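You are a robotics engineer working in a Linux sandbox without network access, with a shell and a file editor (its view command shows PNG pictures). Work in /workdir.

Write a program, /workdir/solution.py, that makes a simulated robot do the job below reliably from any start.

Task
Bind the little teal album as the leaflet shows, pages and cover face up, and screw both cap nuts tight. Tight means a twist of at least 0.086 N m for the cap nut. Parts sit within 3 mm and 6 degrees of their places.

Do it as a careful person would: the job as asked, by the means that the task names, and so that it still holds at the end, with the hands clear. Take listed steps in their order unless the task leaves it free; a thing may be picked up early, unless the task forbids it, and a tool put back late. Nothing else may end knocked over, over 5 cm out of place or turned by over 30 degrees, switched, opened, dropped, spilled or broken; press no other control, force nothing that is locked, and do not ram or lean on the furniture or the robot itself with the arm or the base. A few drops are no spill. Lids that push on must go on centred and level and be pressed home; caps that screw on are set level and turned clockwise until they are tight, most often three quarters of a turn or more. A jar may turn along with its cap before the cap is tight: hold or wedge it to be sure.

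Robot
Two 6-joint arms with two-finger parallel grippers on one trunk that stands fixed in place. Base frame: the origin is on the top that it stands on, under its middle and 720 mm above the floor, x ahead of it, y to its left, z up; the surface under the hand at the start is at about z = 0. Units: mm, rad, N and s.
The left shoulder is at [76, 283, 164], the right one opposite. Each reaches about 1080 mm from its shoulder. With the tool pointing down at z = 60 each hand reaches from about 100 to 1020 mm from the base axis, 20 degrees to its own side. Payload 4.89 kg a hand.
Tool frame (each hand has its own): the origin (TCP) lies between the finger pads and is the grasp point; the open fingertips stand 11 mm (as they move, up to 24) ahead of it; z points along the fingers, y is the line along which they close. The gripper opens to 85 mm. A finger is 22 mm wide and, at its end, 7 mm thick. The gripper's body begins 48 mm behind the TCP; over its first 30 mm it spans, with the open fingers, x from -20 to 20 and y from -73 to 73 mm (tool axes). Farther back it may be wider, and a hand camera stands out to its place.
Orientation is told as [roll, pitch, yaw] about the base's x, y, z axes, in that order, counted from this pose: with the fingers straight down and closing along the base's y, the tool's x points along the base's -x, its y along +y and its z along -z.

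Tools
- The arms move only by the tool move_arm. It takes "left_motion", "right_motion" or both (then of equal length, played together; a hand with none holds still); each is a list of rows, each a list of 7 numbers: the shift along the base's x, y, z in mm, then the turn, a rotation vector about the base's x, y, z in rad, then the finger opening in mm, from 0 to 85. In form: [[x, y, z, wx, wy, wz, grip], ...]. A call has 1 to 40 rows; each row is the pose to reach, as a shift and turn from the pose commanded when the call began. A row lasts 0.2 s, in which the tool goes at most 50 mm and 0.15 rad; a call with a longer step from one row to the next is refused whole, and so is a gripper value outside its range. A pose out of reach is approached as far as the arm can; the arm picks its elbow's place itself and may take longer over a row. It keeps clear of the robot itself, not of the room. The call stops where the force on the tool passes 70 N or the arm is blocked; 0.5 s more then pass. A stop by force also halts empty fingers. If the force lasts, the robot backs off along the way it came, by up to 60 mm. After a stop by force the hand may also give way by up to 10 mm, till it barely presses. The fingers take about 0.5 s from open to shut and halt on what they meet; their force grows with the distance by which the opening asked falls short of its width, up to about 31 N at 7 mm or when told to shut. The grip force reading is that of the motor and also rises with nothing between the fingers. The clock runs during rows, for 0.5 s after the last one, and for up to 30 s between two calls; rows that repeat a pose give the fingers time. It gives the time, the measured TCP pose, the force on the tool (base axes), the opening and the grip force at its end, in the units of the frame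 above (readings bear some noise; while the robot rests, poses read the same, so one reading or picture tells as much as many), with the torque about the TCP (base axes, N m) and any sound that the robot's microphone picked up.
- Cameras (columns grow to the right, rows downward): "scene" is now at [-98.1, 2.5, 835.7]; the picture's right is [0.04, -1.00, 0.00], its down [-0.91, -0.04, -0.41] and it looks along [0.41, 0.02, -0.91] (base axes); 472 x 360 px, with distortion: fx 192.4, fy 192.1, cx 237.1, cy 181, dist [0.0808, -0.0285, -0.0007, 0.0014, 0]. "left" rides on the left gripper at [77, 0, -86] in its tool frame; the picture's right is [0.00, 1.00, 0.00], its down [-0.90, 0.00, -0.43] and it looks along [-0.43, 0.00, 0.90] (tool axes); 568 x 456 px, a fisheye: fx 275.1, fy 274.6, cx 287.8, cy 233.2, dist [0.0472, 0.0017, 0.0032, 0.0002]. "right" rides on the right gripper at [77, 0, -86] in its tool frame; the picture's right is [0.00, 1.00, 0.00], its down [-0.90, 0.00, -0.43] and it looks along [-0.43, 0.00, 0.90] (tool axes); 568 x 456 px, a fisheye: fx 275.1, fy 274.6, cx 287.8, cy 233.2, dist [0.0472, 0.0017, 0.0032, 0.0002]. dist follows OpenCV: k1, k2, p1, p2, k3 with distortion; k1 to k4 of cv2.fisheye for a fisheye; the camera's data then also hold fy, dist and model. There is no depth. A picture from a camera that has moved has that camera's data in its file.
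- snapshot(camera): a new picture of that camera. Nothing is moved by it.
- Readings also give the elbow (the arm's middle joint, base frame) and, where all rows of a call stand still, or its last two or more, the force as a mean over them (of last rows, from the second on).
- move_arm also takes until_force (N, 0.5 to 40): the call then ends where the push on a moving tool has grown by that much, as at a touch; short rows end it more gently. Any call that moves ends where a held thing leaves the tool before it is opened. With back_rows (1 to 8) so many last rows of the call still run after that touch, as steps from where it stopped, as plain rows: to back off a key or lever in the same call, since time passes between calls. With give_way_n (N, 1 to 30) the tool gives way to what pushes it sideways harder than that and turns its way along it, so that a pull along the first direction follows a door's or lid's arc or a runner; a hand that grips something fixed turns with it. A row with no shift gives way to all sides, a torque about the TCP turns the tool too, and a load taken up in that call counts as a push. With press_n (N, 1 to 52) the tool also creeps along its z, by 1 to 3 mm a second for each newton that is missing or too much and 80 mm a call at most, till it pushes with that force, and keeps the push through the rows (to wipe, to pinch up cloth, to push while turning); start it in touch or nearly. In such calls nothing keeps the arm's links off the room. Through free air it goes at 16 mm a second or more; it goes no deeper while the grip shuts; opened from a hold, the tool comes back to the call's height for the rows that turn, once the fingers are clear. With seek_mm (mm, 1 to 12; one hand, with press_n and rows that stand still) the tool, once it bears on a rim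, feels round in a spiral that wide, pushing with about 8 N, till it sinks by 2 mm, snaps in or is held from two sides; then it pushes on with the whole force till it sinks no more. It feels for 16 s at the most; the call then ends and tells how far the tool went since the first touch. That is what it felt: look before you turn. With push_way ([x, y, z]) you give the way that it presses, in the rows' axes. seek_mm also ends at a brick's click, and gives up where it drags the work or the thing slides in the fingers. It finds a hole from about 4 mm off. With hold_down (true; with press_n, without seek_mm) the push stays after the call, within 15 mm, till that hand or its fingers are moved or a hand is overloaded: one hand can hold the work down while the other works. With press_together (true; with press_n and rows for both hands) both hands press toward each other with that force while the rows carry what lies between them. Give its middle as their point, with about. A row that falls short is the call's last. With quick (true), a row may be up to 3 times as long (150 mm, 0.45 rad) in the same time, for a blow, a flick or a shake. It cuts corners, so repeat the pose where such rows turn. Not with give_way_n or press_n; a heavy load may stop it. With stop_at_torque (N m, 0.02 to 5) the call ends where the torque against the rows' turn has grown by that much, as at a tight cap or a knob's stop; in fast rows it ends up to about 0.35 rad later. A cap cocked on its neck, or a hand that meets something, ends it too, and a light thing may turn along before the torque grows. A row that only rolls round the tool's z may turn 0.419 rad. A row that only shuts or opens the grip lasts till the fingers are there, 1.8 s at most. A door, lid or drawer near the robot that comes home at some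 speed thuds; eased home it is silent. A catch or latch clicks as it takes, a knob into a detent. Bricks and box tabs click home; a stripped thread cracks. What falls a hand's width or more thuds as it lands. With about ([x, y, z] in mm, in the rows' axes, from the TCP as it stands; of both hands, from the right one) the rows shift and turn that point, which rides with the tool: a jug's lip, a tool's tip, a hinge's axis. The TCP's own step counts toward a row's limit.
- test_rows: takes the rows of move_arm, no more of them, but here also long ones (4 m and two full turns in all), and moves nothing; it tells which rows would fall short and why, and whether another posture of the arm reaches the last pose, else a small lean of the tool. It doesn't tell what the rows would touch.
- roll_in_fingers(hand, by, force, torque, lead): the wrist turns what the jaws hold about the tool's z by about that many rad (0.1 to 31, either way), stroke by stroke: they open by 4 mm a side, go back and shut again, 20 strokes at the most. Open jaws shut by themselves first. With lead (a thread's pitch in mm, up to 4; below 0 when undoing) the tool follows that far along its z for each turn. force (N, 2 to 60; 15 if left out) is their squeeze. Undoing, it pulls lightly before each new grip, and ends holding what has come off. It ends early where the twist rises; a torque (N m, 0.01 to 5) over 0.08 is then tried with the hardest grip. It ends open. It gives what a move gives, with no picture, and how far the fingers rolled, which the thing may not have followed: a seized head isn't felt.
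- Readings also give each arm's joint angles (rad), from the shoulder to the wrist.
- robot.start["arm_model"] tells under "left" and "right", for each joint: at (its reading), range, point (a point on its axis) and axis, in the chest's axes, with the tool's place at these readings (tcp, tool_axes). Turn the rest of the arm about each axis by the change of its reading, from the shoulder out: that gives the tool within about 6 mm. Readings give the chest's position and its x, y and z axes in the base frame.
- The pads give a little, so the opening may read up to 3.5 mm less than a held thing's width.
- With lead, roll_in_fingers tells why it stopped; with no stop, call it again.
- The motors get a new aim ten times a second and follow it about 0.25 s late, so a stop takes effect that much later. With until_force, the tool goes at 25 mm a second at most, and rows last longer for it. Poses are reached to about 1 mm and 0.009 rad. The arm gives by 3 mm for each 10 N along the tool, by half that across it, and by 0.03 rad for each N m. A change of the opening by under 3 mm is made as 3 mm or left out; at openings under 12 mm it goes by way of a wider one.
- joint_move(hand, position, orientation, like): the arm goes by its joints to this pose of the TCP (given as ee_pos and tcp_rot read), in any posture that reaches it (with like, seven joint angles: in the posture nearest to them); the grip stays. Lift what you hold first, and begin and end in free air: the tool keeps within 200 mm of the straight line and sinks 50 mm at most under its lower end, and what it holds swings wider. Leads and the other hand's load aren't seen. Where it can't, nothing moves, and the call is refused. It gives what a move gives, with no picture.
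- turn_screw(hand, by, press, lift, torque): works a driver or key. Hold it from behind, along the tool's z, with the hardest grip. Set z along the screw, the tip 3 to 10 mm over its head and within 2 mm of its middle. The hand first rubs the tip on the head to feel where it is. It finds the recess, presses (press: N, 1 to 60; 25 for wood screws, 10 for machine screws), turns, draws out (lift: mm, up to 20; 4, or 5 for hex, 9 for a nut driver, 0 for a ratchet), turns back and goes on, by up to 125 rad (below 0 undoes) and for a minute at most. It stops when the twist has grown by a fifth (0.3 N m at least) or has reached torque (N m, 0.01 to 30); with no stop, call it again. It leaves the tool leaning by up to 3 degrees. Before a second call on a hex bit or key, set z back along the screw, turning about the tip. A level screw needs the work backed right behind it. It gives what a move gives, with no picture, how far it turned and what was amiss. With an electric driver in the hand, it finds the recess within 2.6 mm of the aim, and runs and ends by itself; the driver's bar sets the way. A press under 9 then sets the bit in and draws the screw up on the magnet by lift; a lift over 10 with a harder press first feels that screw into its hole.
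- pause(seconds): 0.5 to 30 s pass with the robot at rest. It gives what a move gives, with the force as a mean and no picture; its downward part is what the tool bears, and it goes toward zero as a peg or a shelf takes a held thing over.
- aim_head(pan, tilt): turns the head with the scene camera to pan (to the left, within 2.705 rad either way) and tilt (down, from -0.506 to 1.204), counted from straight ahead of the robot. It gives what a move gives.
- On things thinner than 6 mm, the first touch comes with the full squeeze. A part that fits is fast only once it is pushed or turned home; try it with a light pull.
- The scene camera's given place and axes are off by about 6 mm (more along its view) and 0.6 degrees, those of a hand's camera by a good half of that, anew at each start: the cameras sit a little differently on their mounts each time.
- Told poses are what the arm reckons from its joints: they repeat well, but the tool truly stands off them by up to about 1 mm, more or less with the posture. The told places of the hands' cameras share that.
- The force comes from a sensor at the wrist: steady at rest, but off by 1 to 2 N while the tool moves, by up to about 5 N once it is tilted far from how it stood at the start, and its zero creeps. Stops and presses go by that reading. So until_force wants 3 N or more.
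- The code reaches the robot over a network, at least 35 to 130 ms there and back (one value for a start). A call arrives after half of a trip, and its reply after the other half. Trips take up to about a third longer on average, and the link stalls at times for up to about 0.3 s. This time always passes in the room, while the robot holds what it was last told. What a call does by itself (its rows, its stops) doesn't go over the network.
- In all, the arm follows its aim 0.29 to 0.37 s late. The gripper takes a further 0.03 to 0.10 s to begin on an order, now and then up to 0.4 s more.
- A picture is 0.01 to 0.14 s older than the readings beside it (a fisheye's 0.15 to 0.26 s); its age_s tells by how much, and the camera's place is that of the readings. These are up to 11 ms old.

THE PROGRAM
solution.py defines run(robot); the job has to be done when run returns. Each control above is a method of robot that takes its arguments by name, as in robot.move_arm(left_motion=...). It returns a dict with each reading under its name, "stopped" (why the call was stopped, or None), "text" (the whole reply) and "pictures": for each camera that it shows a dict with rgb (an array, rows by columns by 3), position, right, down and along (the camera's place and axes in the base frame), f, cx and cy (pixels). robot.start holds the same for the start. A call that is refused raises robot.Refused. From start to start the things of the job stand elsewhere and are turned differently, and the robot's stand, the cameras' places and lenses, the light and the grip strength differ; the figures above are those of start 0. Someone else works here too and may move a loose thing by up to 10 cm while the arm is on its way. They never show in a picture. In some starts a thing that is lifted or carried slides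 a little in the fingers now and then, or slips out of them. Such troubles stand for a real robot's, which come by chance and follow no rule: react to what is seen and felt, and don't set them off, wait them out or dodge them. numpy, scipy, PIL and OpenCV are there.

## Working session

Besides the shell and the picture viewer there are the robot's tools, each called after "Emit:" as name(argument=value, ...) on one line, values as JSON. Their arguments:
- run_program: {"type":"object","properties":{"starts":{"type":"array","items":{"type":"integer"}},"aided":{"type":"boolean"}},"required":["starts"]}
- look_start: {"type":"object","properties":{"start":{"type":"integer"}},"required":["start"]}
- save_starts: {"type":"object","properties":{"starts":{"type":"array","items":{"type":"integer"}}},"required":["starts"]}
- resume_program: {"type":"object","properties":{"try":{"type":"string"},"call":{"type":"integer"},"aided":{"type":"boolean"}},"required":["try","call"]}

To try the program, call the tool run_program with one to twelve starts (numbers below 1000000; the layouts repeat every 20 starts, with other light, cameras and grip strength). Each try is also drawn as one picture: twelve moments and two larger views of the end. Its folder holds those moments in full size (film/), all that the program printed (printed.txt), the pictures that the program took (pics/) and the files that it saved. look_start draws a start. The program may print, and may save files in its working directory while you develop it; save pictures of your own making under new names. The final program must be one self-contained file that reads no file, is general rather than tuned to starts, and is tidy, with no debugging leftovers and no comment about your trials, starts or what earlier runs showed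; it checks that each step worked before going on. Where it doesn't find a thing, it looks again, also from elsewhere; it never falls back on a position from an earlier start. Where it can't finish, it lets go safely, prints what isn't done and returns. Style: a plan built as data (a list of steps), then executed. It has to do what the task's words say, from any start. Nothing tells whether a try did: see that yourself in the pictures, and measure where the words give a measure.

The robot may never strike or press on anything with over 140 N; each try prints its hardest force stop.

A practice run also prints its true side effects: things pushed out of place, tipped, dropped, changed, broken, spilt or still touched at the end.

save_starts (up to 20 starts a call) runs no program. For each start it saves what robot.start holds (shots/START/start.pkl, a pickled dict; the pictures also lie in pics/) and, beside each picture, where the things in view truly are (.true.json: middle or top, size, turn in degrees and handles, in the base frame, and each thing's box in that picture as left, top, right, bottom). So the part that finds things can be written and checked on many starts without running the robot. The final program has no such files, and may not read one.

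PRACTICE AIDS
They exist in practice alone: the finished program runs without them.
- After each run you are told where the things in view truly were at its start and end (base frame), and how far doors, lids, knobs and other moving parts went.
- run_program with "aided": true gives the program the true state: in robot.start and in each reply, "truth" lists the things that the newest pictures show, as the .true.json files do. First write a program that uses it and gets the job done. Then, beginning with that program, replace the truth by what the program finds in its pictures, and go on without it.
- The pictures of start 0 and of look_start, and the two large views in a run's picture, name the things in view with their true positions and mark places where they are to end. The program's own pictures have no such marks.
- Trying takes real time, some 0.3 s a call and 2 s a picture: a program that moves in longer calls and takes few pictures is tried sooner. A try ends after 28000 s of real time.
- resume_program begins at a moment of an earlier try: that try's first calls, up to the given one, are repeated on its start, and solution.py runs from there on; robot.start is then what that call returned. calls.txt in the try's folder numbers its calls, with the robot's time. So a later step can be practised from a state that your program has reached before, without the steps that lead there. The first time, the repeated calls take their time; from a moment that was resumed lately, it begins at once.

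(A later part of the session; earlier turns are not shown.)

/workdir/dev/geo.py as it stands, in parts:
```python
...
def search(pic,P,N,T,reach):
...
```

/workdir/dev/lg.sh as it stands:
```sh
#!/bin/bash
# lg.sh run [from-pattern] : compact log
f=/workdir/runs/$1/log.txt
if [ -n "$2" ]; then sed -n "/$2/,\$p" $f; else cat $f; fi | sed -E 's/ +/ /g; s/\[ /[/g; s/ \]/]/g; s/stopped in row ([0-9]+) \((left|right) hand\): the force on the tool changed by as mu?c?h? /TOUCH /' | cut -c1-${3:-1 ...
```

View /workdir/m.png

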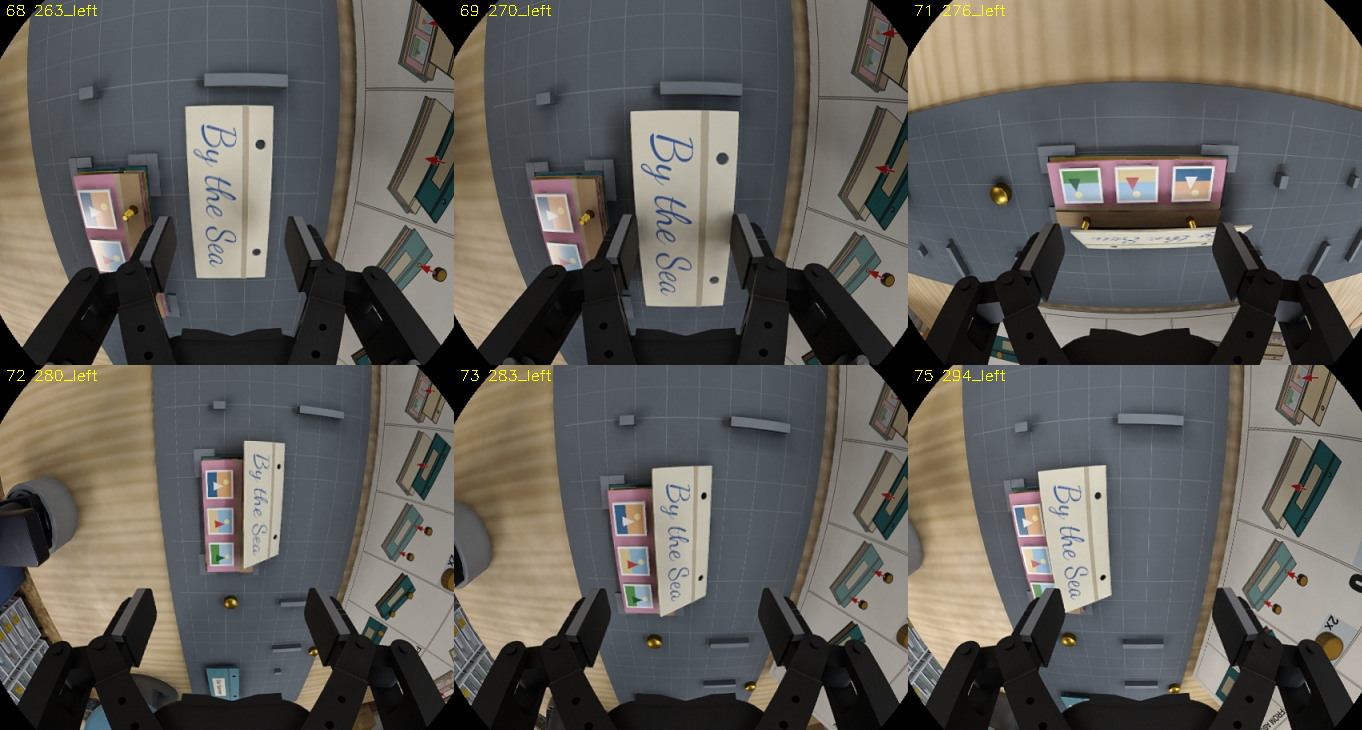

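```bash
cd /workdir; dev/lg.sh 038_start61 "second cap" | cut -c1-210 | head -60; dev/lg.sh 038_start62 "" | grep -n -B22 -A12 "MISHAP" | cut -c1-200 | head -70
```

```text
[89] ===== screw the second cap nut tight
 <cp 8 t=590.2>
[90] gone cap nut [211.22 -147.09 18.91] hd 0.00 lean [-0. 0.] 0.17
[90] found cap nut [336.21 -18.82 18.63] hd -0.00 lean [-0. -0.] 0.9
[90] MISHAP the cap nut is no longer where it was
 <cp 9 t=593.8>
[91] board watch ['left'] [0.77 -0.51 0.] hd -0.06 lean [0. 0.] 0.9 0.96 [0.88 1. 1. nan]
[92] gone cap nut [336.21 -18.82 18.63] hd -0.00 lean [-0. -0.] 0.0
[92] found cap nut [316.93 -35.31 18.47] hd -0.00 lean [0. -0.] 0.93
[92] MISHAP the cap nut is no longer where it was
 <cp 10 t=597.8>
[93] board watch ['left'] [0.67 0.14 0.] hd 0.03 lean [0. 0.] 0.9 0.98 [1. 0.95 1. nan]
[94] gone cap nut [316.93 -35.31 18.47] hd -0.00 lean [0. -0.] 0.0
[94] found cap nut [319.51 -14.88 18.55] hd -0.00 lean [-0. 0.] 0.81
[94] MISHAP the cap nut is no longer where it was
 <cp 11 t=609.3>
[95] board watch ['left'] [0.78 0.1 0.] hd 0.02 lean [0. 0.] 0.9 0.92 [0.75 1. 1. nan]
[96] gone cap nut [319.51 -14.88 18.55] hd -0.00 lean [-0. 0.] 0.0
[96] found cap nut [319.15 -35.7 18.9] hd 0.00 lean [0. 0.] 0.71
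[96] MISHAP the cap nut is no longer where it was
 <cp 12 t=620.7>
[97] board watch ['left'] [0.78 0.01 0.] hd 0.01 lean [0. 0.] 0.9 1.0 [1. 1. 1. nan]
[98] gone cap nut [319.15 -35.7 18.9] hd 0.00 lean [0. 0.] 0.0
[98] found cap nut [211.01 -157.2 15.88] hd -0.00 lean [-0. 0.] 0.83
[98] MISHAP the cap nut is no longer where it was
 <cp 13 t=632.2>
[99] board watch ['left'] [0.65 -0.01 0.] hd -0.00 lean [0. 0.] 0.9 0.98 [0.94 1. 1. nan]
[101] inspect cap nut [209.57 -157.48 12.1] hd 0.00 lean [0. -0.] 0.79
[101] grasp [206.07 -157.48 27.16] hd 180.00 lean [0. -0.] open 26.0 grounded False cost 1.3
[102] last look [209.18 -157.54 13.55] hd 0.00 lean [0. -0.] 0.81
[102] feel None [205.9 -157.6 30.8] hd 179.89 lean [0.1 0.1] [0.3, -0.4, 0.6]
[102] feel None [206.1 -157.5 27.3] hd 179.89 lean [0.1 -0.] [0.2, -0.3, 0.0]
[102] gripped opening 18.1 force 18.0 [0.1, -0.4, 0.3] short 0.14
[103] in hand [3.25 -0.02 -15.18] hd 0.00 lean [-0.1 -0.] 0.81 was [3.42 0. -15.1] hd 0.00 lean [-0.1 0.] opening 18.1
[103] MISHAP the cap nut had to be stood level first
 <cp 14 t=655.6>
[104] board watch ['left'] [0.71 -0.59 0.] hd -0.08 lean [0. 0.] 0.9 0.96 [0.88 1. 1. nan]
[104] lay down cap nut [249.88 -184.47 18.1] hd -90.03 lean [0. 0.] on edge False
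[104] feel None [249.8 -181. 39.3] hd 90.10 lean [0.3 0.] [0.3, 0.0, 0.1]
[104] feel TOUCH [250. -181.3 33.] hd 90.10 lean [0.3 0.] [0.6, -0.4, 0.3]
[106] inspect cap nut [250.2 -183.81 18.98] hd -90.03 lean [-0. 0.] 0.94
[106] grasp [250.2 -183.81 34.05] hd -150.00 lean [0. -0.] open 26.0 grounded False cost 0.0
[107] last look [250.22 -183.48 17.82] hd -90.03 lean [-0. -0.] 0.83
[107] feel None [250.1 -184. 37.4] hd -149.98 lean [0.2 0.1] [0.1, -0.5, 0.2]
[107] feel None [250.6 -183.8 33.2] hd -149.98 lean [0.2 0.1] [0.0, -0.2, 0.4]
[107] gripped opening 17.6 force 18.6 [0.2, -0.4, 0.5] short 0.04
[108] in hand [-0.32 0.22 -15.1] hd -0.00 lean [-0.3 0.1] 0.88 was [-0.33 0. -15.1] hd -0.00 lean [-0.3 0.1] opening 17.6
[109] board watch ['left'] [0.78 -0.06 0.] hd 0.01 lean [0. 0.] 0.9 0.96 [0.94 0.95 1. nan]
[110] in hand [-0.38 0.34 -15.13] hd -0.00 lean [-0.3 0.1] 0.86 was [-0.32 0.22 -15.1] hd -0.00 lean [-0.3 0.1] opening 17.6
[111] post [0.1 -0.36 0.] 1.0
[112] in hand [-0.34 0.25 -15.12] hd -0.00 lean [-0.3 0.1] 0.74 was [-0.38 0.34 -15.13] hd -0.00 lean [-0.3 0.1] opening 17.6
[112] line up [0.04 0.35 -0.38] nudge [0. 0. 0.]
[112] feel TOUCH [320.5 -105.4 56.3] hd -148.60 lean [-0.1 0.1] [0.8, -0.6, 0.7]
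[112] feel TOUCH [320.5 -105.4 56.3] hd -148.60 lean [-0.1 0.1] [0.6, -0.6, 0.8]
[113] in hand [-0.38 0.18 -15.14] hd -0.00 lean [-0.3 0.1] 0.83 was [-0.34 0.25 -15.12] hd -0.00 lean [-0.3 0.1] opening 17.6
[113] nut bottom over tip -4.4306505814218795 -4.4306505814218795 [0.31 -0.13]
[113] roll 13.998 6 0.1376 [319.3 -104.5 53.6] hd 129.01 lean [-0.8 0.6] 
[113] roll 13.998 6 0.1376 [318.9 -105.8 52.2] hd 129.01 lean [0.1 -0.1] 
[113] roll 9.774 6 0.1376 the twist at the wrist rose to the torque asked for [320.5 -104.5 51.2] hd -133.93 lean [-0.1 -0.2] 
[113] roll 0.017 2 0.1376 the twist at the wrist rose to the torque asked for [318.8 -105.7 51.8] hd -154.90 lean [-0.2 -0.2] 
120-[69] line up [-0.78 -0.58 -0.1 -0.08 -0.58 -0.07] nudge [0.21 0.28 0.]
121-[70] in hand [-1. -0.09 -21.56] hd 0.05 lean [-0.2 -9.2] 0.88 was [-0.99 -0.08 -21.55] hd 0.07 lean [-0.2 -9.2] opening 14.1
122-[70] line up [-0.04 0.24 -0.39 -0.06 0.24 -0.35] nudge [-0.05 -0.07 0.]
123-[70] feel TOUCH [320.39 -62.75 57.9] hd -90.10 lean [-9.3 0.4] [0.3, 0.3, 1.2]
124-[71] in hand [-1.02 -0.08 -21.46] hd 0.02 lean [-0.2 -9.2] 0.92 was [-1. -0.09 -21.56] hd 0.05 lean [-0.2 -9.2] opening 14.1
125-[71] lowered [320.74 -67.27 37.03] hd 89.90 lean [-0.1 0.1] holes [40.72 20.36 27.69 -39.28 20.43 27.57]
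126-[72] in hand [-1.06 -0.14 -21.48] hd -0.00 lean [-0.2 -9.2] 0.83 was [-1.02 -0.08 -21.46] hd 0.02 lean [-0.2 -9.2] opening 14.1
127-[72] line up [-0. -0.16 -0.38 -0.11 -0.16 -0.19] nudge [0. 0. 0.]
128-[72] feel TOUCH [319.69 -61.45 57.4] hd -90.22 lean [-9.3 -0.1] [0.3, -0.1, 1.0]
129-[73] in hand [-1.04 -0.11 -21.41] hd -0.00 lean [-0.2 -9.1] 0.88 was [-1.06 -0.14 -21.48] hd -0.00 lean [-0.2 -9.2] opening 14.1
130-[73] lowered [320.22 -66.04 36.26] hd 89.85 lean [-0.2 -0.4] holes [39.49 19.81 26.97 -40.51 19.94 26.75]
131-[74] in hand [-1.04 -0.11 -21.41] hd -0.02 lean [-0.2 -9.1] 0.9 was [-1.04 -0.11 -21.41] hd -0.00 lean [-0.2 -9.1] opening 14.1
132-[74] line up [0.22 0.37 0.3 0.81 0.38 0.48] nudge [0. 0. 0.]
133-[75] in hand [-0.96 -0.1 -21.45] hd -0.03 lean [-0.2 -9.1] 0.85 was [-1.04 -0.11 -21.41] hd -0.02 lean [-0.2 -9.1] opening 14.1
134-[75] line up [-0.76 -0.52 -0.36 -0.22 -0.52 -0.18] nudge [0.31 0.23 0.]
135-[76] in hand [-1. -0.09 -21.47] hd -0.01 lean [-0.3 -9.1] 0.86 was [-0.96 -0.1 -21.45] hd -0.03 lean [-0.2 -9.1] opening 14.1
136-[76] line up [-0.05 0.59 -0.67 -0.16 0.59 -0.48] nudge [0.01 -0.09 0.]
137-[77] in hand [-1.01 -0.1 -21.46] hd -0.02 lean [-0.3 -9.1] 0.84 was [-1. -0.09 -21.47] hd -0.01 lean [-0.3 -9.1] opening 14.1
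138-[77] line up [-0.07 -0.27 -0.46 -0.18 -0.27 -0.29] nudge [-0.05 0.27 0.]
139-[77] feel TOUCH [321.09 -61.65 57.7] hd -90.10 lean [-9.2 0.4] [-0.4, 0.3, 1.4]
140-[78] in hand [-0.98 -0.08 -21.41] hd -0.03 lean [-0.3 -9.1] 0.87 was [-1.01 -0.1 -21.46] hd -0.02 lean [-0.3 -9.1] opening 14.1
141-[78] lowered [321.25 -66.11 36.63] hd 89.84 lean [-0.2 0.1] holes [39.56 20.83 27.34 -40.44 20.97 27.12]
142:[78] MISHAP the spacer strip does not go over the posts
143- <cp 4 t=310.4>
144-[79] board watch ['left'] [-0.09 0.09 -0.] hd -0.02 lean [-0. -0.] 0.94 0.92 [0.81 0.95 1. nan]
145-[79] lay down spacer strip [295.39 -186.28 9.3] hd -0.03 lean [0. 0.] on edge False
146-[79] feel None [299.99 -186.25 38.2] hd 180.00 lean [0. 8.8] [0.5, 0.3, 0.8]
147-[79] feel TOUCH [300.09 -186.25 31.9] hd 180.00 lean [0. 8.8] [0.5, 0.5, 1.7]
148-[81] inspect spacer strip [296.05 -185.85 9.3] hd 0.16 lean [0. -0.] 1.0
149-[81] grasp [299.93 -185.84 31.85] hd -179.84 lean [-0. 9.2] open 22.0 grounded True cost 0.73
150-[82] last look [296.02 -185.91 9.87] hd 0.20 lean [0.2 -0.4] 0.55
151-[82] feel None [300.39 -185.45 35.7] hd -179.48 lean [0.1 9.2] [0.4, 0.1, 1.6]
152-[82] feel TOUCH [300.79 -185.45 31.7] hd -179.48 lean [0.1 9.2] [0.6, 0.2, 1.1]
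153-[82] gripped opening 14.1 force 14.9 [0.7, 0.6, 0.6] short -0.02
154-[83] in hand [-0.64 0.04 -22.68] hd -0.18 lean [-0.1 -9.3] 0.47 was [-1.02 0. -23.05] hd -0.33 lean [-0.1 -9.2] opening 14.1
```

```bash
cd /workdir; cat src/30_finding.py; cat dev/noroll.py dev/push.py dev/one.py dev/sm.sh dev/lg.sh dev/res.py
```

```text
# ---------------------------------------------------------------- finding parts

PLAN_STEP = 2.0
PLAN_HEIGHT = 13.0


def peaks(scores, spacing, count, floor):
    """Row and column of the highest local maxima."""
    tops = cv2.dilate(scores, np.ones((spacing, spacing), np.uint8))
    found = np.argwhere((scores >= tops) & (scores > floor))
    return [tuple(spot) for spot in found[np.argsort(-scores[tuple(found.T)])][:count]]


def mean_under(image, mask):
    return cv2.filter2D(image, -1, (mask / mask.sum()).astype(np.float32), borderType=cv2.BORDER_CONSTANT)


def patch_hints(kind, points, like):
    """Poses at which a patch of the part's colour and size stands out from what is round it."""
    offsets = np.arange(-42, 43) * PLAN_STEP
    x, y = np.meshgrid(offsets, offsets)
    headings = [0.0] if kind is NUT else np.arange(36) * np.pi / 36
    scores = []
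    for heading in headings:
        cos, sin = np.cos(heading), np.sin(heading)
        beyond = np.maximum(np.abs(x * cos + y * sin) - kind.length / 2, np.abs(y * cos - x * sin) - kind.width / 2)
        if kind is NUT:
            beyond = np.hypot(x, y) - kind.width / 2
        scores.append(mean_under(like, beyond < -1) - 1.2 * mean_under(like, (beyond > 3) & (beyond < 10)))
    best, which = np.max(scores, 0), np.argmax(scores, 0)
    return [Part(kind, level(points[spot] + UP * NUT_DOME * (kind is NUT), headings[which[spot]]), best[spot])
            for spot in peaks(best, 11, 4, 0.1)]


def hole_hints(points, like, brightness):
    """Poses of a strip between two dark holes: on wood, its colour does not show it."""
    depth = cv2.GaussianBlur(brightness, None, 2.5) - cv2.GaussianBlur(brightness, None, 0.6)
    scores = depth * cv2.GaussianBlur(like, None, 2.0)
    hints = []
    for first, second in itertools.combinations(peaks(scores, 7, 25, 0.015), 2):
        span = points[second] - points[first]
        line = np.linspace(first, second, 24)[3:-3].round().astype(int)
        between = np.percentile(like[tuple(line.T)], 25)
        if abs(np.linalg.norm(span) - 2 * HOLE_X) < 12 and between > 0.3:
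            hints.append(Part(SPACER, level(points[first] + span / 2, np.arctan2(span[1], span[0])),
                              4 * between * min(scores[first], scores[second])))
    return sorted(hints, key=lambda hint: -hint.score)[:3]


def hints_in(view, kind):
    points, colours, seen = view.plan(PLAN_HEIGHT, PLAN_STEP)
    tints = tint_of(colours, view.grey).astype(np.float32)
    like = (likeness(tints, kind) * seen).astype(np.float32)
    hints = patch_hints(kind, points, like)
    if kind is SPACER:
        hints += hole_hints(points, like, tints[..., 2].copy())
    return hints


def face_marks(kind):
    """Points of the top face that bear its plain colour, and points that must not."""
    if kind is NUT:
        return grid((-5, -2.5, 0, 2.5, 5), (-5, -2.5, 0, 2.5, 5), [-1]), np.zeros((0, 3))
    along = (-60, -52, -28, -20, -12, -4, 4, 12, 20, 28, 52, 60)
    if kind is SPACER:
        return grid(along, (-3, 3), [0]), grid((-HOLE_X, HOLE_X), [0], [-0.5])
    plain, marks = grid(along, (16, 23), [0]), grid((-HOLE_X, HOLE_X), [POST_Y], [0])
    middle = grid((-24, -12, 0, 12, 24), (-18, -9, 0), [0])
    if kind is BACK:
        return middle, grid((-HOLE_X, HOLE_X), [POST_Y], (POST_HEIGHT - 6, POST_HEIGHT - 2))
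    if kind is FRONT:
        return plain, np.vstack([marks, marks, middle])
    if kind.relief:
        return plain, np.vstack([marks, grid((-40, 0, 40), (-16, -2), [kind.relief])])
    return plain, marks


def face_match(kind, pose, views, screens=()):
    """From 0 to 1: how well the face at this pose shows the part's colour and print."""
    plain, marks = (placed(pose, points) for points in face_marks(kind))
    matches = []
    for view in views:
        seen = view.sees(plain, screens)
        if seen.mean() < 0.3 or view.facing(pose) < 0.3:
            continue
        tints = tint_of(view.colours(plain[seen]), view.grey)
        own, spread = np.median(tints, 0), (0.16, 0.2, 0.35)
        if kind is NUT:
            shine = np.ptp(np.percentile(tints[:, 2], (20, 80)))
            match = min(1.0, shine / 0.35) * min(1.0, 1.2 * np.mean(tints[:, 1] < 0.5 * own[1]))
        else:
            match = np.mean(np.linalg.norm((tints - own) / spread, axis=1) < 1)
        match *= min(1.0, 2 * np.sqrt(likeness(own, kind)))
        shown = marks[view.sees(marks, screens)] if len(marks) else marks
        if len(shown):
            tints = tint_of(view.colours(shown), view.grey)
            match *= 0.3 + 0.7 * np.mean(np.clip(np.linalg.norm((tints - own) / spread, axis=1) - 0.3, 0, 1))
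        matches.append(match)
    return float(np.mean(matches)) if matches else 0.0


def nearest_views(pose, views, count=3):
    showing = [view for view in views if view.sees(placed(pose, grid((-8, 8), (-8, 8), [0]))).mean() > 0.6]
    return sorted(showing, key=lambda view: np.linalg.norm(view.camera[:3, 3] - pose[:3, 3]))[:count]


def measured(kind, pose, views, reaches=(8, 5, 3, 2), freedom=LOOSE, screens=()):
    """The part fitted to the views from this first guess, with a score from 0 to 1."""
    fit = fit_outline(kind, pose, views, reaches, freedom, screens)
    return Part(kind, fit.pose, fit.support * face_match(kind, fit.pose, views, screens) * min(1.0, 2 * fit.seen))


def in_fingers(expected, view):
    """The held part as the view shows it: where it is expected, unless it has plainly slid.
    One view does not tell how far off a nut is, so a nut is taken to slide only up or down."""
    kind = expected.kind

    def fitted(pose, reaches, freedom):
        fit = fit_outline(kind, pose, [view], reaches, freedom)
        return Part(kind, fit.pose, float(np.nanmean(fit.sides)))
    best = steady = fitted(expected.pose, (2.5, 2), HELD)
    pivot = frame(placed(view.tool, (0, 0, tip_reach(view.opening) - 3)), view.tool[:3, :3])
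    slides, freedom = ([(0, 0)], SINKING) if kind is NUT \
        else (grid((0, -7, 7, -15, 15), (0, -0.12, 0.12, -0.26, 0.26, -0.45, 0.45)), SLIDING)
    for shift, pitch in sorted(slides, key=lambda slide: abs(slide[0]) + 50 * abs(slide[1])):
        if best.score > 0.76:
            break
        guess = pivot @ frame((shift, 0, 0), turn((0, pitch, 0))) @ inverse(pivot) @ expected.pose
        slid = fitted(fitted(guess, (9, 6, 4, 3), freedom).pose, (2, 2), freedom)
        if slid.score > max(best.score, steady.score + 0.12, 0.55):
            best = slid
    return best


def examined(hint, views):
    """The best of the ways in which the part could lie at this hint."""
    kind, views = hint.kind, nearest_views(hint.pose, views, 1 if hint.kind is BACK else 3)
    if kind is NUT:
        turns = [(0, 0, 0)]
    elif kind is SPACER:
        turns = [(0, 0, 0), (0, 0.25, 0), (0, -0.25, 0), (0.9, 0, 0), (-0.9, 0, 0)]
    else:
        turns = [(0, 0, 0), (0, 0, np.pi)]
    best = Part(kind, hint.pose)
    for vector in turns:
        part = measured(kind, hint.pose @ frame(axes=turn(vector)), views, (9, 7, 5, 3, 2))
        if part.score > best.score and -3 < part.middle[2] < 45:
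            best = part
        if best.score > 0.8:
            break
    return best


def same_place(first, second):
    local = placed(inverse(first.pose), second.middle)
    return abs(local[0]) < 0.4 * first.kind.length + 5 and abs(local[1]) < 0.5 * first.kind.width + 2 \
        and (first.kind is NUT or abs(first.pose[:3, 0] @ second.pose[:3, 0]) > 0.9)


def find(kind, views):
    """All parts of that kind in the views, the surest first."""
    hints = sorted((hint for view in views for hint in hints_in(view, kind)), key=lambda hint: -hint.score)
    found = []
    for hint in hints[:16]:
        if not any(part.score > 0.7 and same_place(part, hint) for part in found):
            found.append(examined(hint, views))
    parts = []
    for part in sorted(found, key=lambda part: -part.score):
        if part.score > 0.1 and not any(same_place(other, part) for other in parts):
            parts.append(part)
    return parts


def find_leaflet(board, views):
    """The middle of the leaflet's foot: a pale strip on the wood behind the board."""
    x, y = np.meshgrid(np.arange(-380, 381, 2.0), np.arange(BOARD.width / 2 + 2, 290, 2.0))
    points = placed(board, np.stack([x, y, np.full_like(x, 2 - BOARD.thickness)], -1))
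    pale = []
    for view in views:
        tints = tint_of(view.colours(points), view.grey)
        paleness = np.clip((tints[..., 1] - tints[..., 0] + 0.46) / 0.14, 0, 1)
        pale.append(np.where(view.sees(points), paleness, 1.0))
    pale = np.sort(pale, 0)[:2].mean(0).astype(np.float32)
    along, behind = np.meshgrid(np.abs(np.arange(-115, 116) * 2.0), np.arange(-15, 16) * 2.0)
    end, strip = LEAFLET_LENGTH / 2, behind > 0
    scores = mean_under(pale, strip & (along < end)) + mean_under(pale, strip & (along < end) & (along > end - 20)) \
        - mean_under(pale, strip & (along > end)) - mean_under(pale, ~strip & (behind > -10) & (along < end))
    row, column = np.unravel_index(scores.argmax(), scores.shape)
    if scores[row, column] < 0.7:
        return None
    return board @ frame((x[row, column], y[row, column], -BOARD.thickness))


def _no_tighten(self, hand, nut):
    if hand.load: self.let_go(hand, 8.0)
    self.bench.loose.remove(nut); self.bench.bind(nut)
Job.tighten = _no_tighten
def _push_board(job):
    code = int(abs(job.robot.start['left_ee_pos'][0]) * 10)
    if code % 2: return
    hand = job.use(job.hands[code // 2 % 2]); b = job.bench
    spot = placed(b.board, (-hand.side * 462, 40, 0))
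    tool = tool_pose((spot[0], spot[1], tip_reach(0) + 2), 0)
    job.travel(hand, shifted(tool, UP * 10), grip=0.0); hand.move(tool, step=3.0)
    poses = hand.path([shifted(hand.aim, (0, -45 * hand.side, 0))], 3.0)
    hand.play(poses + poses[-1:] * 2)
    note('PUSHED', desc(hand.pose), hand.reading('force'))
    hand.play(hand.path([shifted(hand.aim, (0, 8 * hand.side, 0)), shifted(hand.aim, (0, 8 * hand.side, 50))], 8.0))
PLAN.insert(2, ("push", _push_board, ()))
_screw = Job.screw
def _once(self, *a):
    _T['n'] = _T.get('n', 0)
    if _T['n'] >= 1: return
    _T['fn'](self, *a); _T['n'] += 1
for _i, (_n, _f, _a) in enumerate(PLAN[:-1]):
    def _mk(f):
        def g(self, *a):
            if _T.get('done'): return
            f(self, *a); _T['done'] = True
        return g
    PLAN[_i] = (_n, _mk(_f), _a)
#!/bin/bash
# sm.sh NNN : summary of a batch
for r in /workdir/runs/$1_*; do echo "== $(basename $r) $(grep -c '' $r/log.txt) lines; $(tail -1 $r/printed.txt | cut -c1-60)"; grep -E "MISHAP|Traceback|Error|in the way|drag|\] nut \[" $r/log.txt | sed -E 's/ +/ /g; s/; the commanded pose.*//; s/was stopped: stopped in//; s/hd -?0.00 lean \[[^]]*\]//; s/([0-9]\.[0-9]{2})[0-9]+/\1/g' | cut -c1-130; done
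#!/bin/bash
# lg.sh run [from-pattern] : compact log
f=/workdir/runs/$1/log.txt
if [ -n "$2" ]; then sed -n "/$2/,\$p" $f; else cat $f; fi | sed -E 's/ +/ /g; s/\[ /[/g; s/ \]/]/g; s/stopped in row ([0-9]+) \((left|right) hand\): the force on the tool changed by as mu?c?h? /TOUCH /' | cut -c1-${3:-190}
"""res.py run:cp [run:cp ...] [extra.py] : build solution.py to resume at those checkpoints; prints the call numbers"""
import sys, pickle, subprocess
subprocess.run(['/workdir/build.sh', 'dev'], stdout=subprocess.DEVNULL)
states, extra = {}, ''
for a in sys.argv[1:]:
    if a.endswith('.py'): extra += '\n' + open(a).read(); continue
    run, cp = a.split(':')
    raw = pickle.load(open(f'/workdir/runs/{run}/states.pkl', 'rb'))[int(cp)]; st = pickle.loads(raw)
    states[st['time']] = raw
    L = [l.split() for l in open(f'/workdir/runs/{run}/calls.txt')]
    best = min(abs(float(l[1]) - st['time']) for l in L)
    print(run, st['tag'], st['step'], st['time'], [' '.join(l) for l in L if abs(float(l[1]) - st['time']) < best + 0.25])
s = open('/workdir/solution.py').read().replace('RESUME = None', f'RESUME = {states!r}')
open('/workdir/solution.py', 'w').write(s + extra)
```

```bash
cd /workdir; dev/lg.sh 038_start62 "" 200 | sed -n '88,142p' | grep -v "in hand"; python3 dev/pv.py 038_start61 0.8 3 89 90 92 94 98 101
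```

```text
[54] board watch ['left', 'right'] [1.84 0.33 0.] hd -0.03 lean [0. -0.] 0.81 0.92 [0.84 0.94 1. 1.]
[56] line up [-0.29 -0.05 -0.21 -0.25 -0.05 -0.37] nudge [0. 0. 0.]
[56] feel TOUCH [320.69 -62.25 57.7] hd -90.22 lean [-9.4 -0.1] [-0.3, 0.3, 1.3]
[57] lowered [320.85 -66.56 36.62] hd 89.93 lean [0.1 -0.2] holes [40.01 20.49 27.16 -39.99 20.51 27.27]
[58] line up [-0.47 -0.23 -0.75 -0.48 -0.23 -0.87] nudge [0. 0. 0.]
[59] line up [0.58 0.13 -0.16 0.69 0.13 -0.26] nudge [-0.29 -0.14 0.]
[60] line up [0.59 0.22 -0.32 0.58 0.22 0.1] nudge [0.09 -0.06 0.]
[61] line up [-0.57 0.02 -0.29 -0.55 0.02 0.21] nudge [0.44 0.07 0.]
[62] line up [-0.23 -0.12 -0.02 -0.22 -0.12 -0.22] nudge [0.11 0.08 0.]
[62] feel TOUCH [320.89 -61.95 58.1] hd -90.10 lean [-9.3 0.4] [-0.7, 1.3, 1.2]
[63] lowered [320.65 -66.22 36.61] hd 89.92 lean [0.1 0.2] holes [39.67 20.28 27.16 -40.33 20.32 27.26]
[64] line up [0.43 -0.38 0.22 0.5 -0.38 0.24] nudge [0. 0. 0.]
[65] line up [-0.64 0.07 -0.13 -0.7 0.07 -0.11] nudge [0.28 -0.23 0.]
[66] line up [-0.03 -0.08 -0.09 0.03 -0.08 -0.07] nudge [-0.12 -0.18 0.]
[66] feel TOUCH [320.09 -61.25 57.3] hd -90.22 lean [-9.3 -0.] [0.2, 0.1, 0.3]
[67] lowered [320.54 -65.62 36.14] hd 89.95 lean [-0.1 -0.3] holes [39.06 20.2 26.79 -40.93 20.18 26.69]
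[68] line up [0.36 0.47 0.13 0.34 0.47 0.25] nudge [0. 0. 0.]
[69] line up [-0.78 -0.58 -0.1 -0.08 -0.58 -0.07] nudge [0.21 0.28 0.]
[70] line up [-0.04 0.24 -0.39 -0.06 0.24 -0.35] nudge [-0.05 -0.07 0.]
[70] feel TOUCH [320.39 -62.75 57.9] hd -90.10 lean [-9.3 0.4] [0.3, 0.3, 1.2]
[71] lowered [320.74 -67.27 37.03] hd 89.90 lean [-0.1 0.1] holes [40.72 20.36 27.69 -39.28 20.43 27.57]
[72] line up [-0. -0.16 -0.38 -0.11 -0.16 -0.19] nudge [0. 0. 0.]
[72] feel TOUCH [319.69 -61.45 57.4] hd -90.22 lean [-9.3 -0.1] [0.3, -0.1, 1.0]
[73] lowered [320.22 -66.04 36.26] hd 89.85 lean [-0.2 -0.4] holes [39.49 19.81 26.97 -40.51 19.94 26.75]
[74] line up [0.22 0.37 0.3 0.81 0.38 0.48] nudge [0. 0. 0.]
[75] line up [-0.76 -0.52 -0.36 -0.22 -0.52 -0.18] nudge [0.31 0.23 0.]
[76] line up [-0.05 0.59 -0.67 -0.16 0.59 -0.48] nudge [0.01 -0.09 0.]
[77] line up [-0.07 -0.27 -0.46 -0.18 -0.27 -0.29] nudge [-0.05 0.27 0.]
[77] feel TOUCH [321.09 -61.65 57.7] hd -90.10 lean [-9.2 0.4] [-0.4, 0.3, 1.4]
[78] lowered [321.25 -66.11 36.63] hd 89.84 lean [-0.2 0.1] holes [39.56 20.83 27.34 -40.44 20.97 27.12]
[78] MISHAP the spacer strip does not go over the posts
```

View /workdir/m.png

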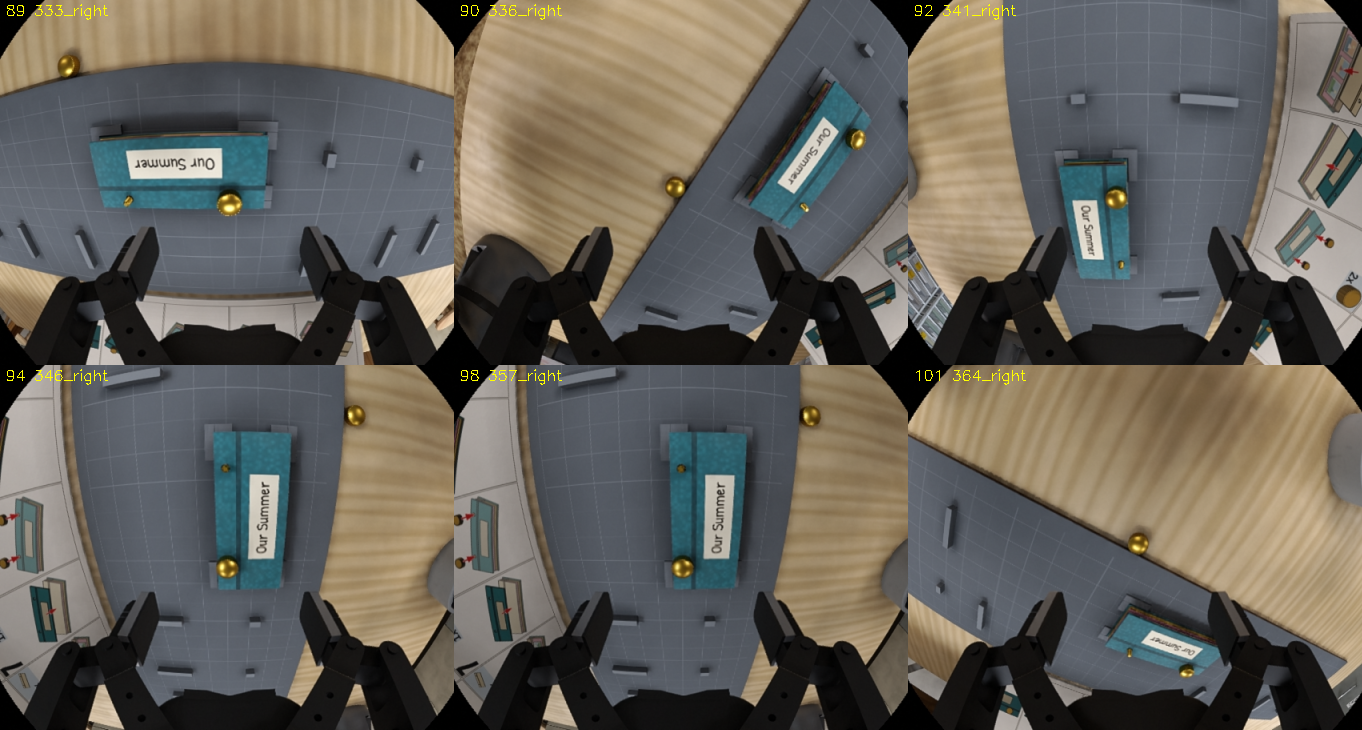

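```bash
cd /workdir; dev/lg.sh 038_start62 "" 200 | grep -E "board|=====|MISHAP|lowered|post \[|jig|on posts" | cut -c1-170; cat runs/038_start62/printed.txt | tail -30 | cut -c1-300
```

```text
[0] ===== find the album and its parts
[12] jig right [300.02 -64.71 9.4] hd -90.03 lean [-0. 0.] 0.93 [-0.14 0.25 -0.79]
[16] jig left [300.13 -64.16 9.3] hd -89.94 lean [-0. 0.] 0.89 [3.32 2.55 -2.99]
[16] board [340.12 -64.46 6.3] hd -90.00 lean [-0. 0.] leaflet [474.12 -66.47 0.3] hd -90.00 lean [-0. 0.]
[16] ===== thread the yellow page onto the posts
[20] board watch ['left'] [1.25 0.42 -0.] hd 0.07 lean [0. -0.] 0.96 0.92 [0.81 0.95 1. nan]
[25] lowered [300.27 -64.73 16.32] hd -90.38 lean [-0.1 0.4] holes [-39.86 20.49 6.75 40.14 20. 6.85]
[26] on posts? [300.34 -64.78 11.9] hd -90.47 lean [0.2 0.4] 0.94 rise [0.5 0.2]
[26] ===== thread the spacer strip onto the posts
[31] board watch ['right'] [0.21 0.59 -0.] hd -0.07 lean [-0. 0.] 0.88 0.97 [0.9 1. nan 1.]
[36] lowered [320.09 -63.94 20.76] hd -89.73 lean [-0. -0.3] holes [-40.19 19.82 11.45 39.8 20.11 11.46]
[37] on posts? [320.46 -64.28 14.66] hd -89.91 lean [-0.2 1.] 0.9 rise [0.21 0.51]
[37] ===== thread the pink page onto the posts
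[41] board watch ['right'] [0.2 0.53 0.] hd -0.06 lean [0. 0.] 0.88 0.92 [0.76 1. nan 1.]
[46] lowered [299.61 -64.46 25.31] hd -89.91 lean [-2.5 -0.4] holes [-39.68 19.46 14.38 40.25 19.5 17.88]
[47] on posts? [300.67 -64.03 17.23] hd -89.44 lean [-0.4 0.8] 0.93 rise [0.38 0.94]
[47] ===== thread the spacer strip onto the posts
[52] board watch ['left'] [1.39 0.64 -0.] hd 0.04 lean [-0. -0.] 0.96 0.96 [0.94 0.95 1. nan]
[54] board watch ['left', 'right'] [1.84 0.33 0.] hd -0.03 lean [0. -0.] 0.81 0.92 [0.84 0.94 1. 1.]
[57] lowered [320.85 -66.56 36.62] hd 89.93 lean [0.1 -0.2] holes [40.01 20.49 27.16 -39.99 20.51 27.27]
[63] lowered [320.65 -66.22 36.61] hd 89.92 lean [0.1 0.2] holes [39.67 20.28 27.16 -40.33 20.32 27.26]
[67] lowered [320.54 -65.62 36.14] hd 89.95 lean [-0.1 -0.3] holes [39.06 20.2 26.79 -40.93 20.18 26.69]
[71] lowered [320.74 -67.27 37.03] hd 89.90 lean [-0.1 0.1] holes [40.72 20.36 27.69 -39.28 20.43 27.57]
[73] lowered [320.22 -66.04 36.26] hd 89.85 lean [-0.2 -0.4] holes [39.49 19.81 26.97 -40.51 19.94 26.75]
[78] lowered [321.25 -66.11 36.63] hd 89.84 lean [-0.2 0.1] holes [39.56 20.83 27.34 -40.44 20.97 27.12]
[78] MISHAP the spacer strip does not go over the posts
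[79] board watch ['left'] [-0.09 0.09 -0.] hd -0.02 lean [-0. -0.] 0.94 0.92 [0.81 0.95 1. nan]
[84] board watch ['left'] [-0.09 0.04 -0.] hd -0.01 lean [-0. -0.] 0.94 0.96 [0.94 0.95 1. nan]
[87] lowered [320.44 -66.86 36.68] hd 89.85 lean [0.1 -0.2] holes [40.31 20.03 27.21 -39.69 20.16 27.36]
[89] lowered [320.75 -66.28 29.02] hd 89.82 lean [-0.2 -0.2] holes [39.73 20.31 19.73 -40.27 20.48 19.51]
[90] on posts? [320.68 -66.66 28.89] hd -90.13 lean [0.2 1.] 0.88 rise [9.64 9.35]
[91] on posts? [320.44 -65.82 20.16] hd -89.43 lean [0.1 0.8] 0.95 rise [0.84 0.68]
[91] ===== thread the cream page onto the posts
[95] board watch ['left'] [-0.04 0.11 -0.] hd -0.02 lean [-0. -0.] 0.94 0.92 [0.75 1. 1. nan]
[98] lowered [300.58 -66.46 27.47] hd -89.77 lean [0.1 -0.1] holes [-40.17 20.04 18.22 39.83 20.43 18.01]
[99] on posts? [300.67 -66.13 22.21] hd -89.42 lean [0.1 0.6] 0.94 rise [0.67 0.53]
[99] ===== thread the front cover onto the posts
[103] board watch ['left'] [-0.14 0.17 -0.] hd -0.02 lean [-0. -0.] 0.94 0.96 [0.88 1. 1. nan]
[106] lowered [300.4 -66.58 29.14] hd -90.24 lean [-0.1 0.2] holes [-39.89 20.18 19.6 40.11 19.92 19.78]
[107] on posts? [300.69 -66.26 24.99] hd -89.91 lean [0.1 -0.] 0.86 rise [0.67 0.5]
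[107] ===== screw the first cap nut tight
[112] board watch ['left'] [-0.08 0.14 -0.] hd -0.01 lean [-0. -0.] 0.94 0.96 [0.88 1. 1. nan]
[114] post [-0.09 1.08 -0.] 1.0
[119] ===== screw the second cap nut tight
[124] board watch ['left'] [0.13 0.12 -0.] hd -0.02 lean [-0. -0.] 0.94 0.96 [0.88 1. 1. nan]
[126] post [0.18 0.72 -0.] 0.98
[130] ===== take the hands away
The album is bound.
```

```bash
cd /workdir; cat src/20_vision.py; grep -h "board watch" runs/038_*/log.txt | python3 -c "
import sys,re,numpy as np
v=[]
for l in sys.stdin:
    m=re.search(r\"watch (\[.*?\]) \[(.*?)\] hd (\S+)\",l); v.append([*map(float,m[2].split()[:2]),float(m[3])])
v=np.array(v); print(len(v), np.percentile(np.abs(v),[50,90,99,100],axis=0))"
```

```text
# ---------------------------------------------------------------- pictures

def tint_of(rgb, grey):
    """Redness, blueness and brightness of colours, as logs relative to the board's grey."""
    logs = np.log((np.maximum(rgb, 0) + 4) / (grey + 4))
    return np.stack([logs[..., 0] - logs[..., 1], logs[..., 2] - logs[..., 1], logs.mean(-1)], -1)


def likeness(tints, kind):
    """From 0 to 1: how much these tints look like that kind of part."""
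    red, blue, _ = kind.tint
    spread = (0.07 + 0.2 * abs(red), 0.07 + 0.3 * abs(blue),
              1.0 if kind.bevels else 0.22 if kind is CREAM else 0.4)
    return np.exp(-0.5 * (((tints - kind.tint) / spread) ** 2).sum(-1))


class Eye:
    """A hand camera: where it sits on the tool, as told and in truth, and its colour cast."""

    def __init__(self, mount):
        self.mount = mount
        self.error = np.eye(4)
        self.grey, self.doubt = np.array([95.0, 105.0, 113.0]), 0.22

    def learn_grey(self, views):
        self.grey, self.doubt = np.median([view.grey for view in views], 0), 0.08


def told_camera(picture):
    axes = np.stack([picture["right"], picture["down"], picture["along"]], 1)
    return frame(picture["position"], Rotation.from_matrix(axes).as_matrix())


class View:
    """One picture from a hand camera."""

    def __init__(self, picture, eye, opening):
        self.rgb = np.asarray(picture["rgb"], np.float32)
        self.told = told_camera(picture)
        self.focal = np.array([picture["f"], picture["fy"]])
        self.centre = np.array([picture["cx"], picture["cy"]])
        self.lens = np.r_[np.asarray(picture["dist"], float)[3::-1], 1.0]
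        self.eye, self.opening = eye, opening

    @cached_property
    def grey(self):
        """The board's colour in this picture: the commonest dull colour below the camera."""
        _, colours, seen = self.plan(BOARD.thickness, 4, 160)
        red, blue, bright = tint_of(colours[seen], self.eye.grey).T
        dull = colours[seen][(np.abs(red) < self.eye.doubt) & (np.abs(blue) < 0.8 * self.eye.doubt) & (np.abs(bright) < 0.6)]
        return np.median(dull, 0) if len(dull) > 200 else self.eye.grey

    @property
    def camera(self):
        return self.told @ self.eye.error

    @property
    def tool(self):
        return self.told @ inverse(self.eye.mount)

    def project(self, points):
        local = placed(inverse(self.camera), points)
        angle = np.arctan2(np.linalg.norm(local[..., :2], axis=-1), local[..., 2])
        radius = angle * np.polyval(self.lens, angle ** 2)
        return self.centre + self.focal * unit(local[..., :2]) * radius[..., None]

    def pixels(self, spots):
        spots = np.atleast_2d(np.asarray(spots, np.float32).T).T
        sheet = spots.reshape(-1, spots.shape[-2], 2)
        found = cv2.remap(self.rgb, sheet, None, cv2.INTER_CUBIC, borderMode=cv2.BORDER_REPLICATE)
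        return found.reshape(*spots.shape[:-1], 3)

    def colours(self, points):
        return self.pixels(self.project(points))

    def sees(self, points, screens=()):
        """Which points lie in the picture, not hidden by the gripper or the given boxes."""
        spots = self.project(points)
        size = np.array(self.rgb.shape[1::-1])
        seen = ((spots > 4) & (spots < size - 5)).all(-1)
        seen &= np.linalg.norm((spots - self.centre) / self.focal, axis=-1) < 1.08
        eye = self.camera[:3, 3]
        for box in [*self.gripper(), *screens]:
            seen &= box.entry(eye, points - eye) >= 1
        return seen

    def facing(self, pose):
        """How squarely the face at this pose is turned to the camera, from -1 to 1."""
        return unit(self.camera[:3, 3] - pose[:3, 3]) @ pose[:3, 2]

    def gripper(self):
        tool, gap, tip = self.tool, self.opening / 2 + 0.8, tip_reach(self.opening)
        boxes = [Box.spanning(tool, (-22, 22), (-45, 45), (-120, -54))]
        for side in (-1, 1):
            for x, y, z in ((12.5, (gap, gap + 8), (tip - 15, tip + 1.5)),
                            (12.5, (gap, gap + 14), (tip - 42, tip - 15)),
                            (21, (gap, gap + 33), (tip - 62, tip - 36)),
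                            (21, (min(gap, 18), 75), (-70, tip - 50))):
                boxes.append(Box.spanning(tool, (-x, x), side * np.array(y), z))
        return boxes

    def plan(self, z, step, reach=260):
        """The picture redrawn from straight above on a level plane: points, colours, seen."""
        offsets = np.arange(-reach, reach + step, step)
        x, y = np.meshgrid(offsets + self.camera[0, 3], offsets + self.camera[1, 3])
        points = np.stack([x, y, np.full_like(x, z)], -1)
        return points, self.colours(points), self.sees(points)


# ---------------------------------------------------------------- fitting outlines

def flat_outline(kind):
    """Points on the top face's rim and holes, the way out of the face at each, and which
    side (0 to 3) or hole (4, 5) each belongs to."""
    points, outward, groups = [], [], []
    along = np.linspace(-1, 1, 32) * (kind.length / 2 - 3)
    across = np.linspace(-1, 1, 14 if kind.width > 20 else 6) * (kind.width / 2 - 2.5)
    for index, side in enumerate((-1, 1)):
        rims = [(grid(along, [side * kind.width / 2], [0]), [0, side, 0], index),
                (grid([side * kind.length / 2], across, [0]), [side, 0, 0], 2 + index)]
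        if kind.hole_y is not None:
            rims.append((ring(12) * HOLE_RADIUS + [side * HOLE_X, kind.hole_y, 0], -ring(12), 4 + index))
        for rim, way, group in rims:
            points.append(rim)
            outward.append(np.broadcast_to(way, rim.shape))
            groups.append(np.full(len(rim), group))
    return np.concatenate(points), np.concatenate(outward), np.concatenate(groups)


def round_outline(kind, eye):
    """A round part's silhouette from this place (in its own frame): points, way out, way along."""
    radius, top, bottom = kind.width / 2, -kind.bevels[0], kind.bevels[1] - kind.thickness
    wall_seen = ring(32) @ eye > radius
    points, along = [], []
    for z, face_seen in ((top, eye[2] > top), (bottom, eye[2] < bottom)):
        rim = ring(32)[wall_seen != face_seen]
        points.append(rim * radius + UP * z)
        along.append(np.cross(UP, rim))
    distance = np.hypot(*eye[:2])
    if distance > 4 * radius:
        for side in (-1, 1):
            angle = np.arctan2(eye[1], eye[0]) + side * np.arccos(radius / distance)
            points.append(grid([radius * np.cos(angle)], [radius * np.sin(angle)],
                               np.linspace(bottom + 1.5, top - 1.5, 5)))
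            along.append(np.tile(UP, (5, 1)))
    points = np.concatenate(points)
    return points, unit(points - UP * (top + bottom) / 2), np.concatenate(along)


def outline(kind, pose, view):
    """A part's outline in the base frame. Where a side face shows, the edge is blurred:
    `blur` is that face's width in pixels."""
    eye = placed(inverse(pose), view.camera[:3, 3])
    if kind.bevels:
        points, outward, along = round_outline(kind, eye)
        groups, blur = np.zeros(len(points), int), np.zeros(len(points))
    else:
        points, outward, groups = flat_outline(kind)
        along = np.cross(UP, outward)
        facing = np.maximum(0, ((eye - points) * outward).sum(1))
        blur = kind.thickness * view.focal[0] * facing / ((eye - points) ** 2).sum(1)
        points = points - UP * (0.3 * kind.thickness * (facing > 0))[:, None]
    return placed(pose, points), outward @ pose[:3, :3].T, along @ pose[:3, :3].T, groups, blur


def find_edges(view, kind, points, outward, along, reach):
    """Look up to `reach` pixels across each outline point for the place where the part's
    colour ends. Gives those places, the directions looked along and the contrast there."""
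    spots = view.project(points)
    tangent = unit(view.project(points + 0.1 * along) - spots)
    normal = tangent[:, ::-1] * [1, -1]
    normal *= np.sign(((view.project(points + 0.1 * outward) - spots) * normal).sum(1))[:, None]
    steps = np.arange(-reach - 3, reach + 3.1, 0.25)
    line = spots[:, None] + steps[:, None] * normal[:, None]
    profile = sum(view.pixels(line + k * tangent[:, None]) for k in (-1, 0, 1)) / 3
    like = likeness(tint_of(profile, view.grey), kind)[:, steps < reach - 2.5]
    own = like >= 0.7 * np.percentile(like, 85)
    if kind.bevels:
        profile = 300 * (profile + 2) / (profile + 2).sum(-1, keepdims=True)
    grey = unit(view.grey)
    profile = profile - (1 - kind.pallor) * (profile @ grey)[..., None] * grey
    colour = np.median(profile[:, steps < reach - 2.5][own], 0)
    away = np.linalg.norm(profile - colour, axis=-1)
    middle = np.arange(12, len(steps) - 12)
    score = (away[:, middle + 4] - away[:, middle - 4]) \
        / (1 + (away[:, middle - 10] / (0.22 * np.linalg.norm(colour))) ** 4) \
        * np.exp(-0.5 * (steps[middle] / (1.2 * reach)) ** 2)
    best, rows = middle[score.argmax(1)], np.arange(len(points))
    near = profile[rows[:, None], best[:, None] + np.arange(-12, 13)]
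    away = np.linalg.norm(near - near[:, 1:5].mean(1, keepdims=True), axis=-1)
    rise = away[:, 10:-4] - away[:, 4:-10]
    peak = rise[:, 1:-1].argmax(1) + 1
    before, at, after = rise[rows, peak - 1], rise[rows, peak], rise[rows, peak + 1]
    fraction = np.clip(0.5 * (before - after) / np.minimum(before - 2 * at + after, -1e-6), -1, 1)
    offset = steps[best] + 0.25 * (peak - 5 + fraction)
    return spots + offset[:, None] * normal, normal, np.minimum(at, 2 * score.max(1))


@dataclass
class Fit:
    """An outline laid on pictures. `support` is the share of its visible points that met
    an edge, overall and for each side and hole; `seen` is the share of it in view."""
    pose: np.ndarray
    support: float
    sides: np.ndarray
    seen: float


FIXED = 1e-4
LOOSE = (6.0, 6.0, 6.0, 0.2, 0.2, 0.2)
LYING = (10.0, 10.0, FIXED, FIXED, FIXED, 0.1)
ADRIFT = (100.0, 100.0, FIXED, FIXED, FIXED, 0.2)
HELD = (0.5, 0.3, 0.4, 0.01, 0.005, 0.008)
SLIDING = (6.0, 0.4, 6.0, 0.03, 0.2, 0.01)
SINKING = (0.3, 0.4, 6.0, FIXED, FIXED, FIXED)
THREADED = (0.4, 0.4, 3.0, 0.05, 0.03, 0.008)


def fit_outline(kind, pose, views, reaches=(8, 5, 3, 2), freedom=LOOSE, screens=(), eye=None):
    """Move the pose till the part's outline lies on the edges in all views. `freedom` is how
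    far it may be off, along and about its own axes. With `eye`, that camera's mounting is
    fitted too. Shiny brass looks larger or smaller with the light, so its size is left free."""
    freedom, swell = ((*freedom[:3], FIXED, FIXED, FIXED), 1.0) if kind.bevels else (freedom, FIXED)
    stiffness = 1 / np.r_[freedom, [5.0] * 3 + [0.01] * 3 if eye else [1e-6] * 6, swell] ** 2
    travel, axes = np.zeros(13), pose[:3, :3]
    for reach in reaches:
        rows, misses, contrasts, groups, blurs, total = [], [], [], [], [], 0
        for view in views:
            points, outward, along, group, blur = outline(kind, pose, view)
            seen = view.sees(points, screens)
            total = max(total, len(points))
            if seen.sum() < 6:
                continue
            points = points[seen]
            edges, normal, contrast = find_edges(view, kind, points, outward[seen], along[seen], reach)
            spots, camera = view.project(points), view.camera
            slope = np.stack([((view.project(points + 0.05 * axis) - spots) * normal).sum(1) / 0.05
                              for axis in np.eye(3)], 1)
            rows.append(np.hstack([slope @ axes, np.cross(points - pose[:3, 3], slope) @ axes, -slope @ camera[:3, :3],
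                                   -np.cross(points - camera[:3, 3], slope) @ camera[:3, :3], np.ones((len(points), 1))]))
            misses.append(((edges - spots) * normal).sum(1) - travel[12])
            contrasts.append(contrast)
            groups.append(group[seen])
            blurs.append(blur[seen])
        if not rows:
            return Fit(pose, 0.0, np.zeros(6), 0.0)
        seen = max(map(len, rows)) / total
        rows, misses, contrasts, groups, blurs = map(np.concatenate, (rows, misses, contrasts, groups, blurs))
        trust, step = np.clip((contrasts - 4) / 16, 0, 1) / (1 + blurs ** 2), np.zeros(13)
        for scale in np.geomspace(reach, 0.25 * reach, 8):
            weight = 2 * trust / (1 + ((misses - rows @ step) / (scale + 0.3 * blurs)) ** 2) ** 2
            step = np.linalg.solve((rows.T * weight) @ rows + np.diag(stiffness),
                                   (rows.T * weight) @ misses - stiffness * travel)
        travel += step
        pose = frame(pose[:3, 3] + axes @ step[:3], turn(axes @ step[3:6]) @ pose[:3, :3])
        if eye:
            eye.error = eye.error @ frame(step[6:9], turn(step[9:12]))
    met = (np.abs(misses - rows @ step) < 0.9 + 0.4 * blurs) & (contrasts > 7) & (abs(travel[12]) < 1.6)
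    sides = np.array([met[groups == k].mean() if (groups == k).sum() > 2 else np.nan for k in range(6)])
    return Fit(pose, float(met.mean()), sides, seen)


108 [[0.235  0.27   0.03  ]
 [0.763  0.623  0.08  ]
 [1.3802 0.803  0.1093]
 [1.84   0.84   0.12  ]]
```

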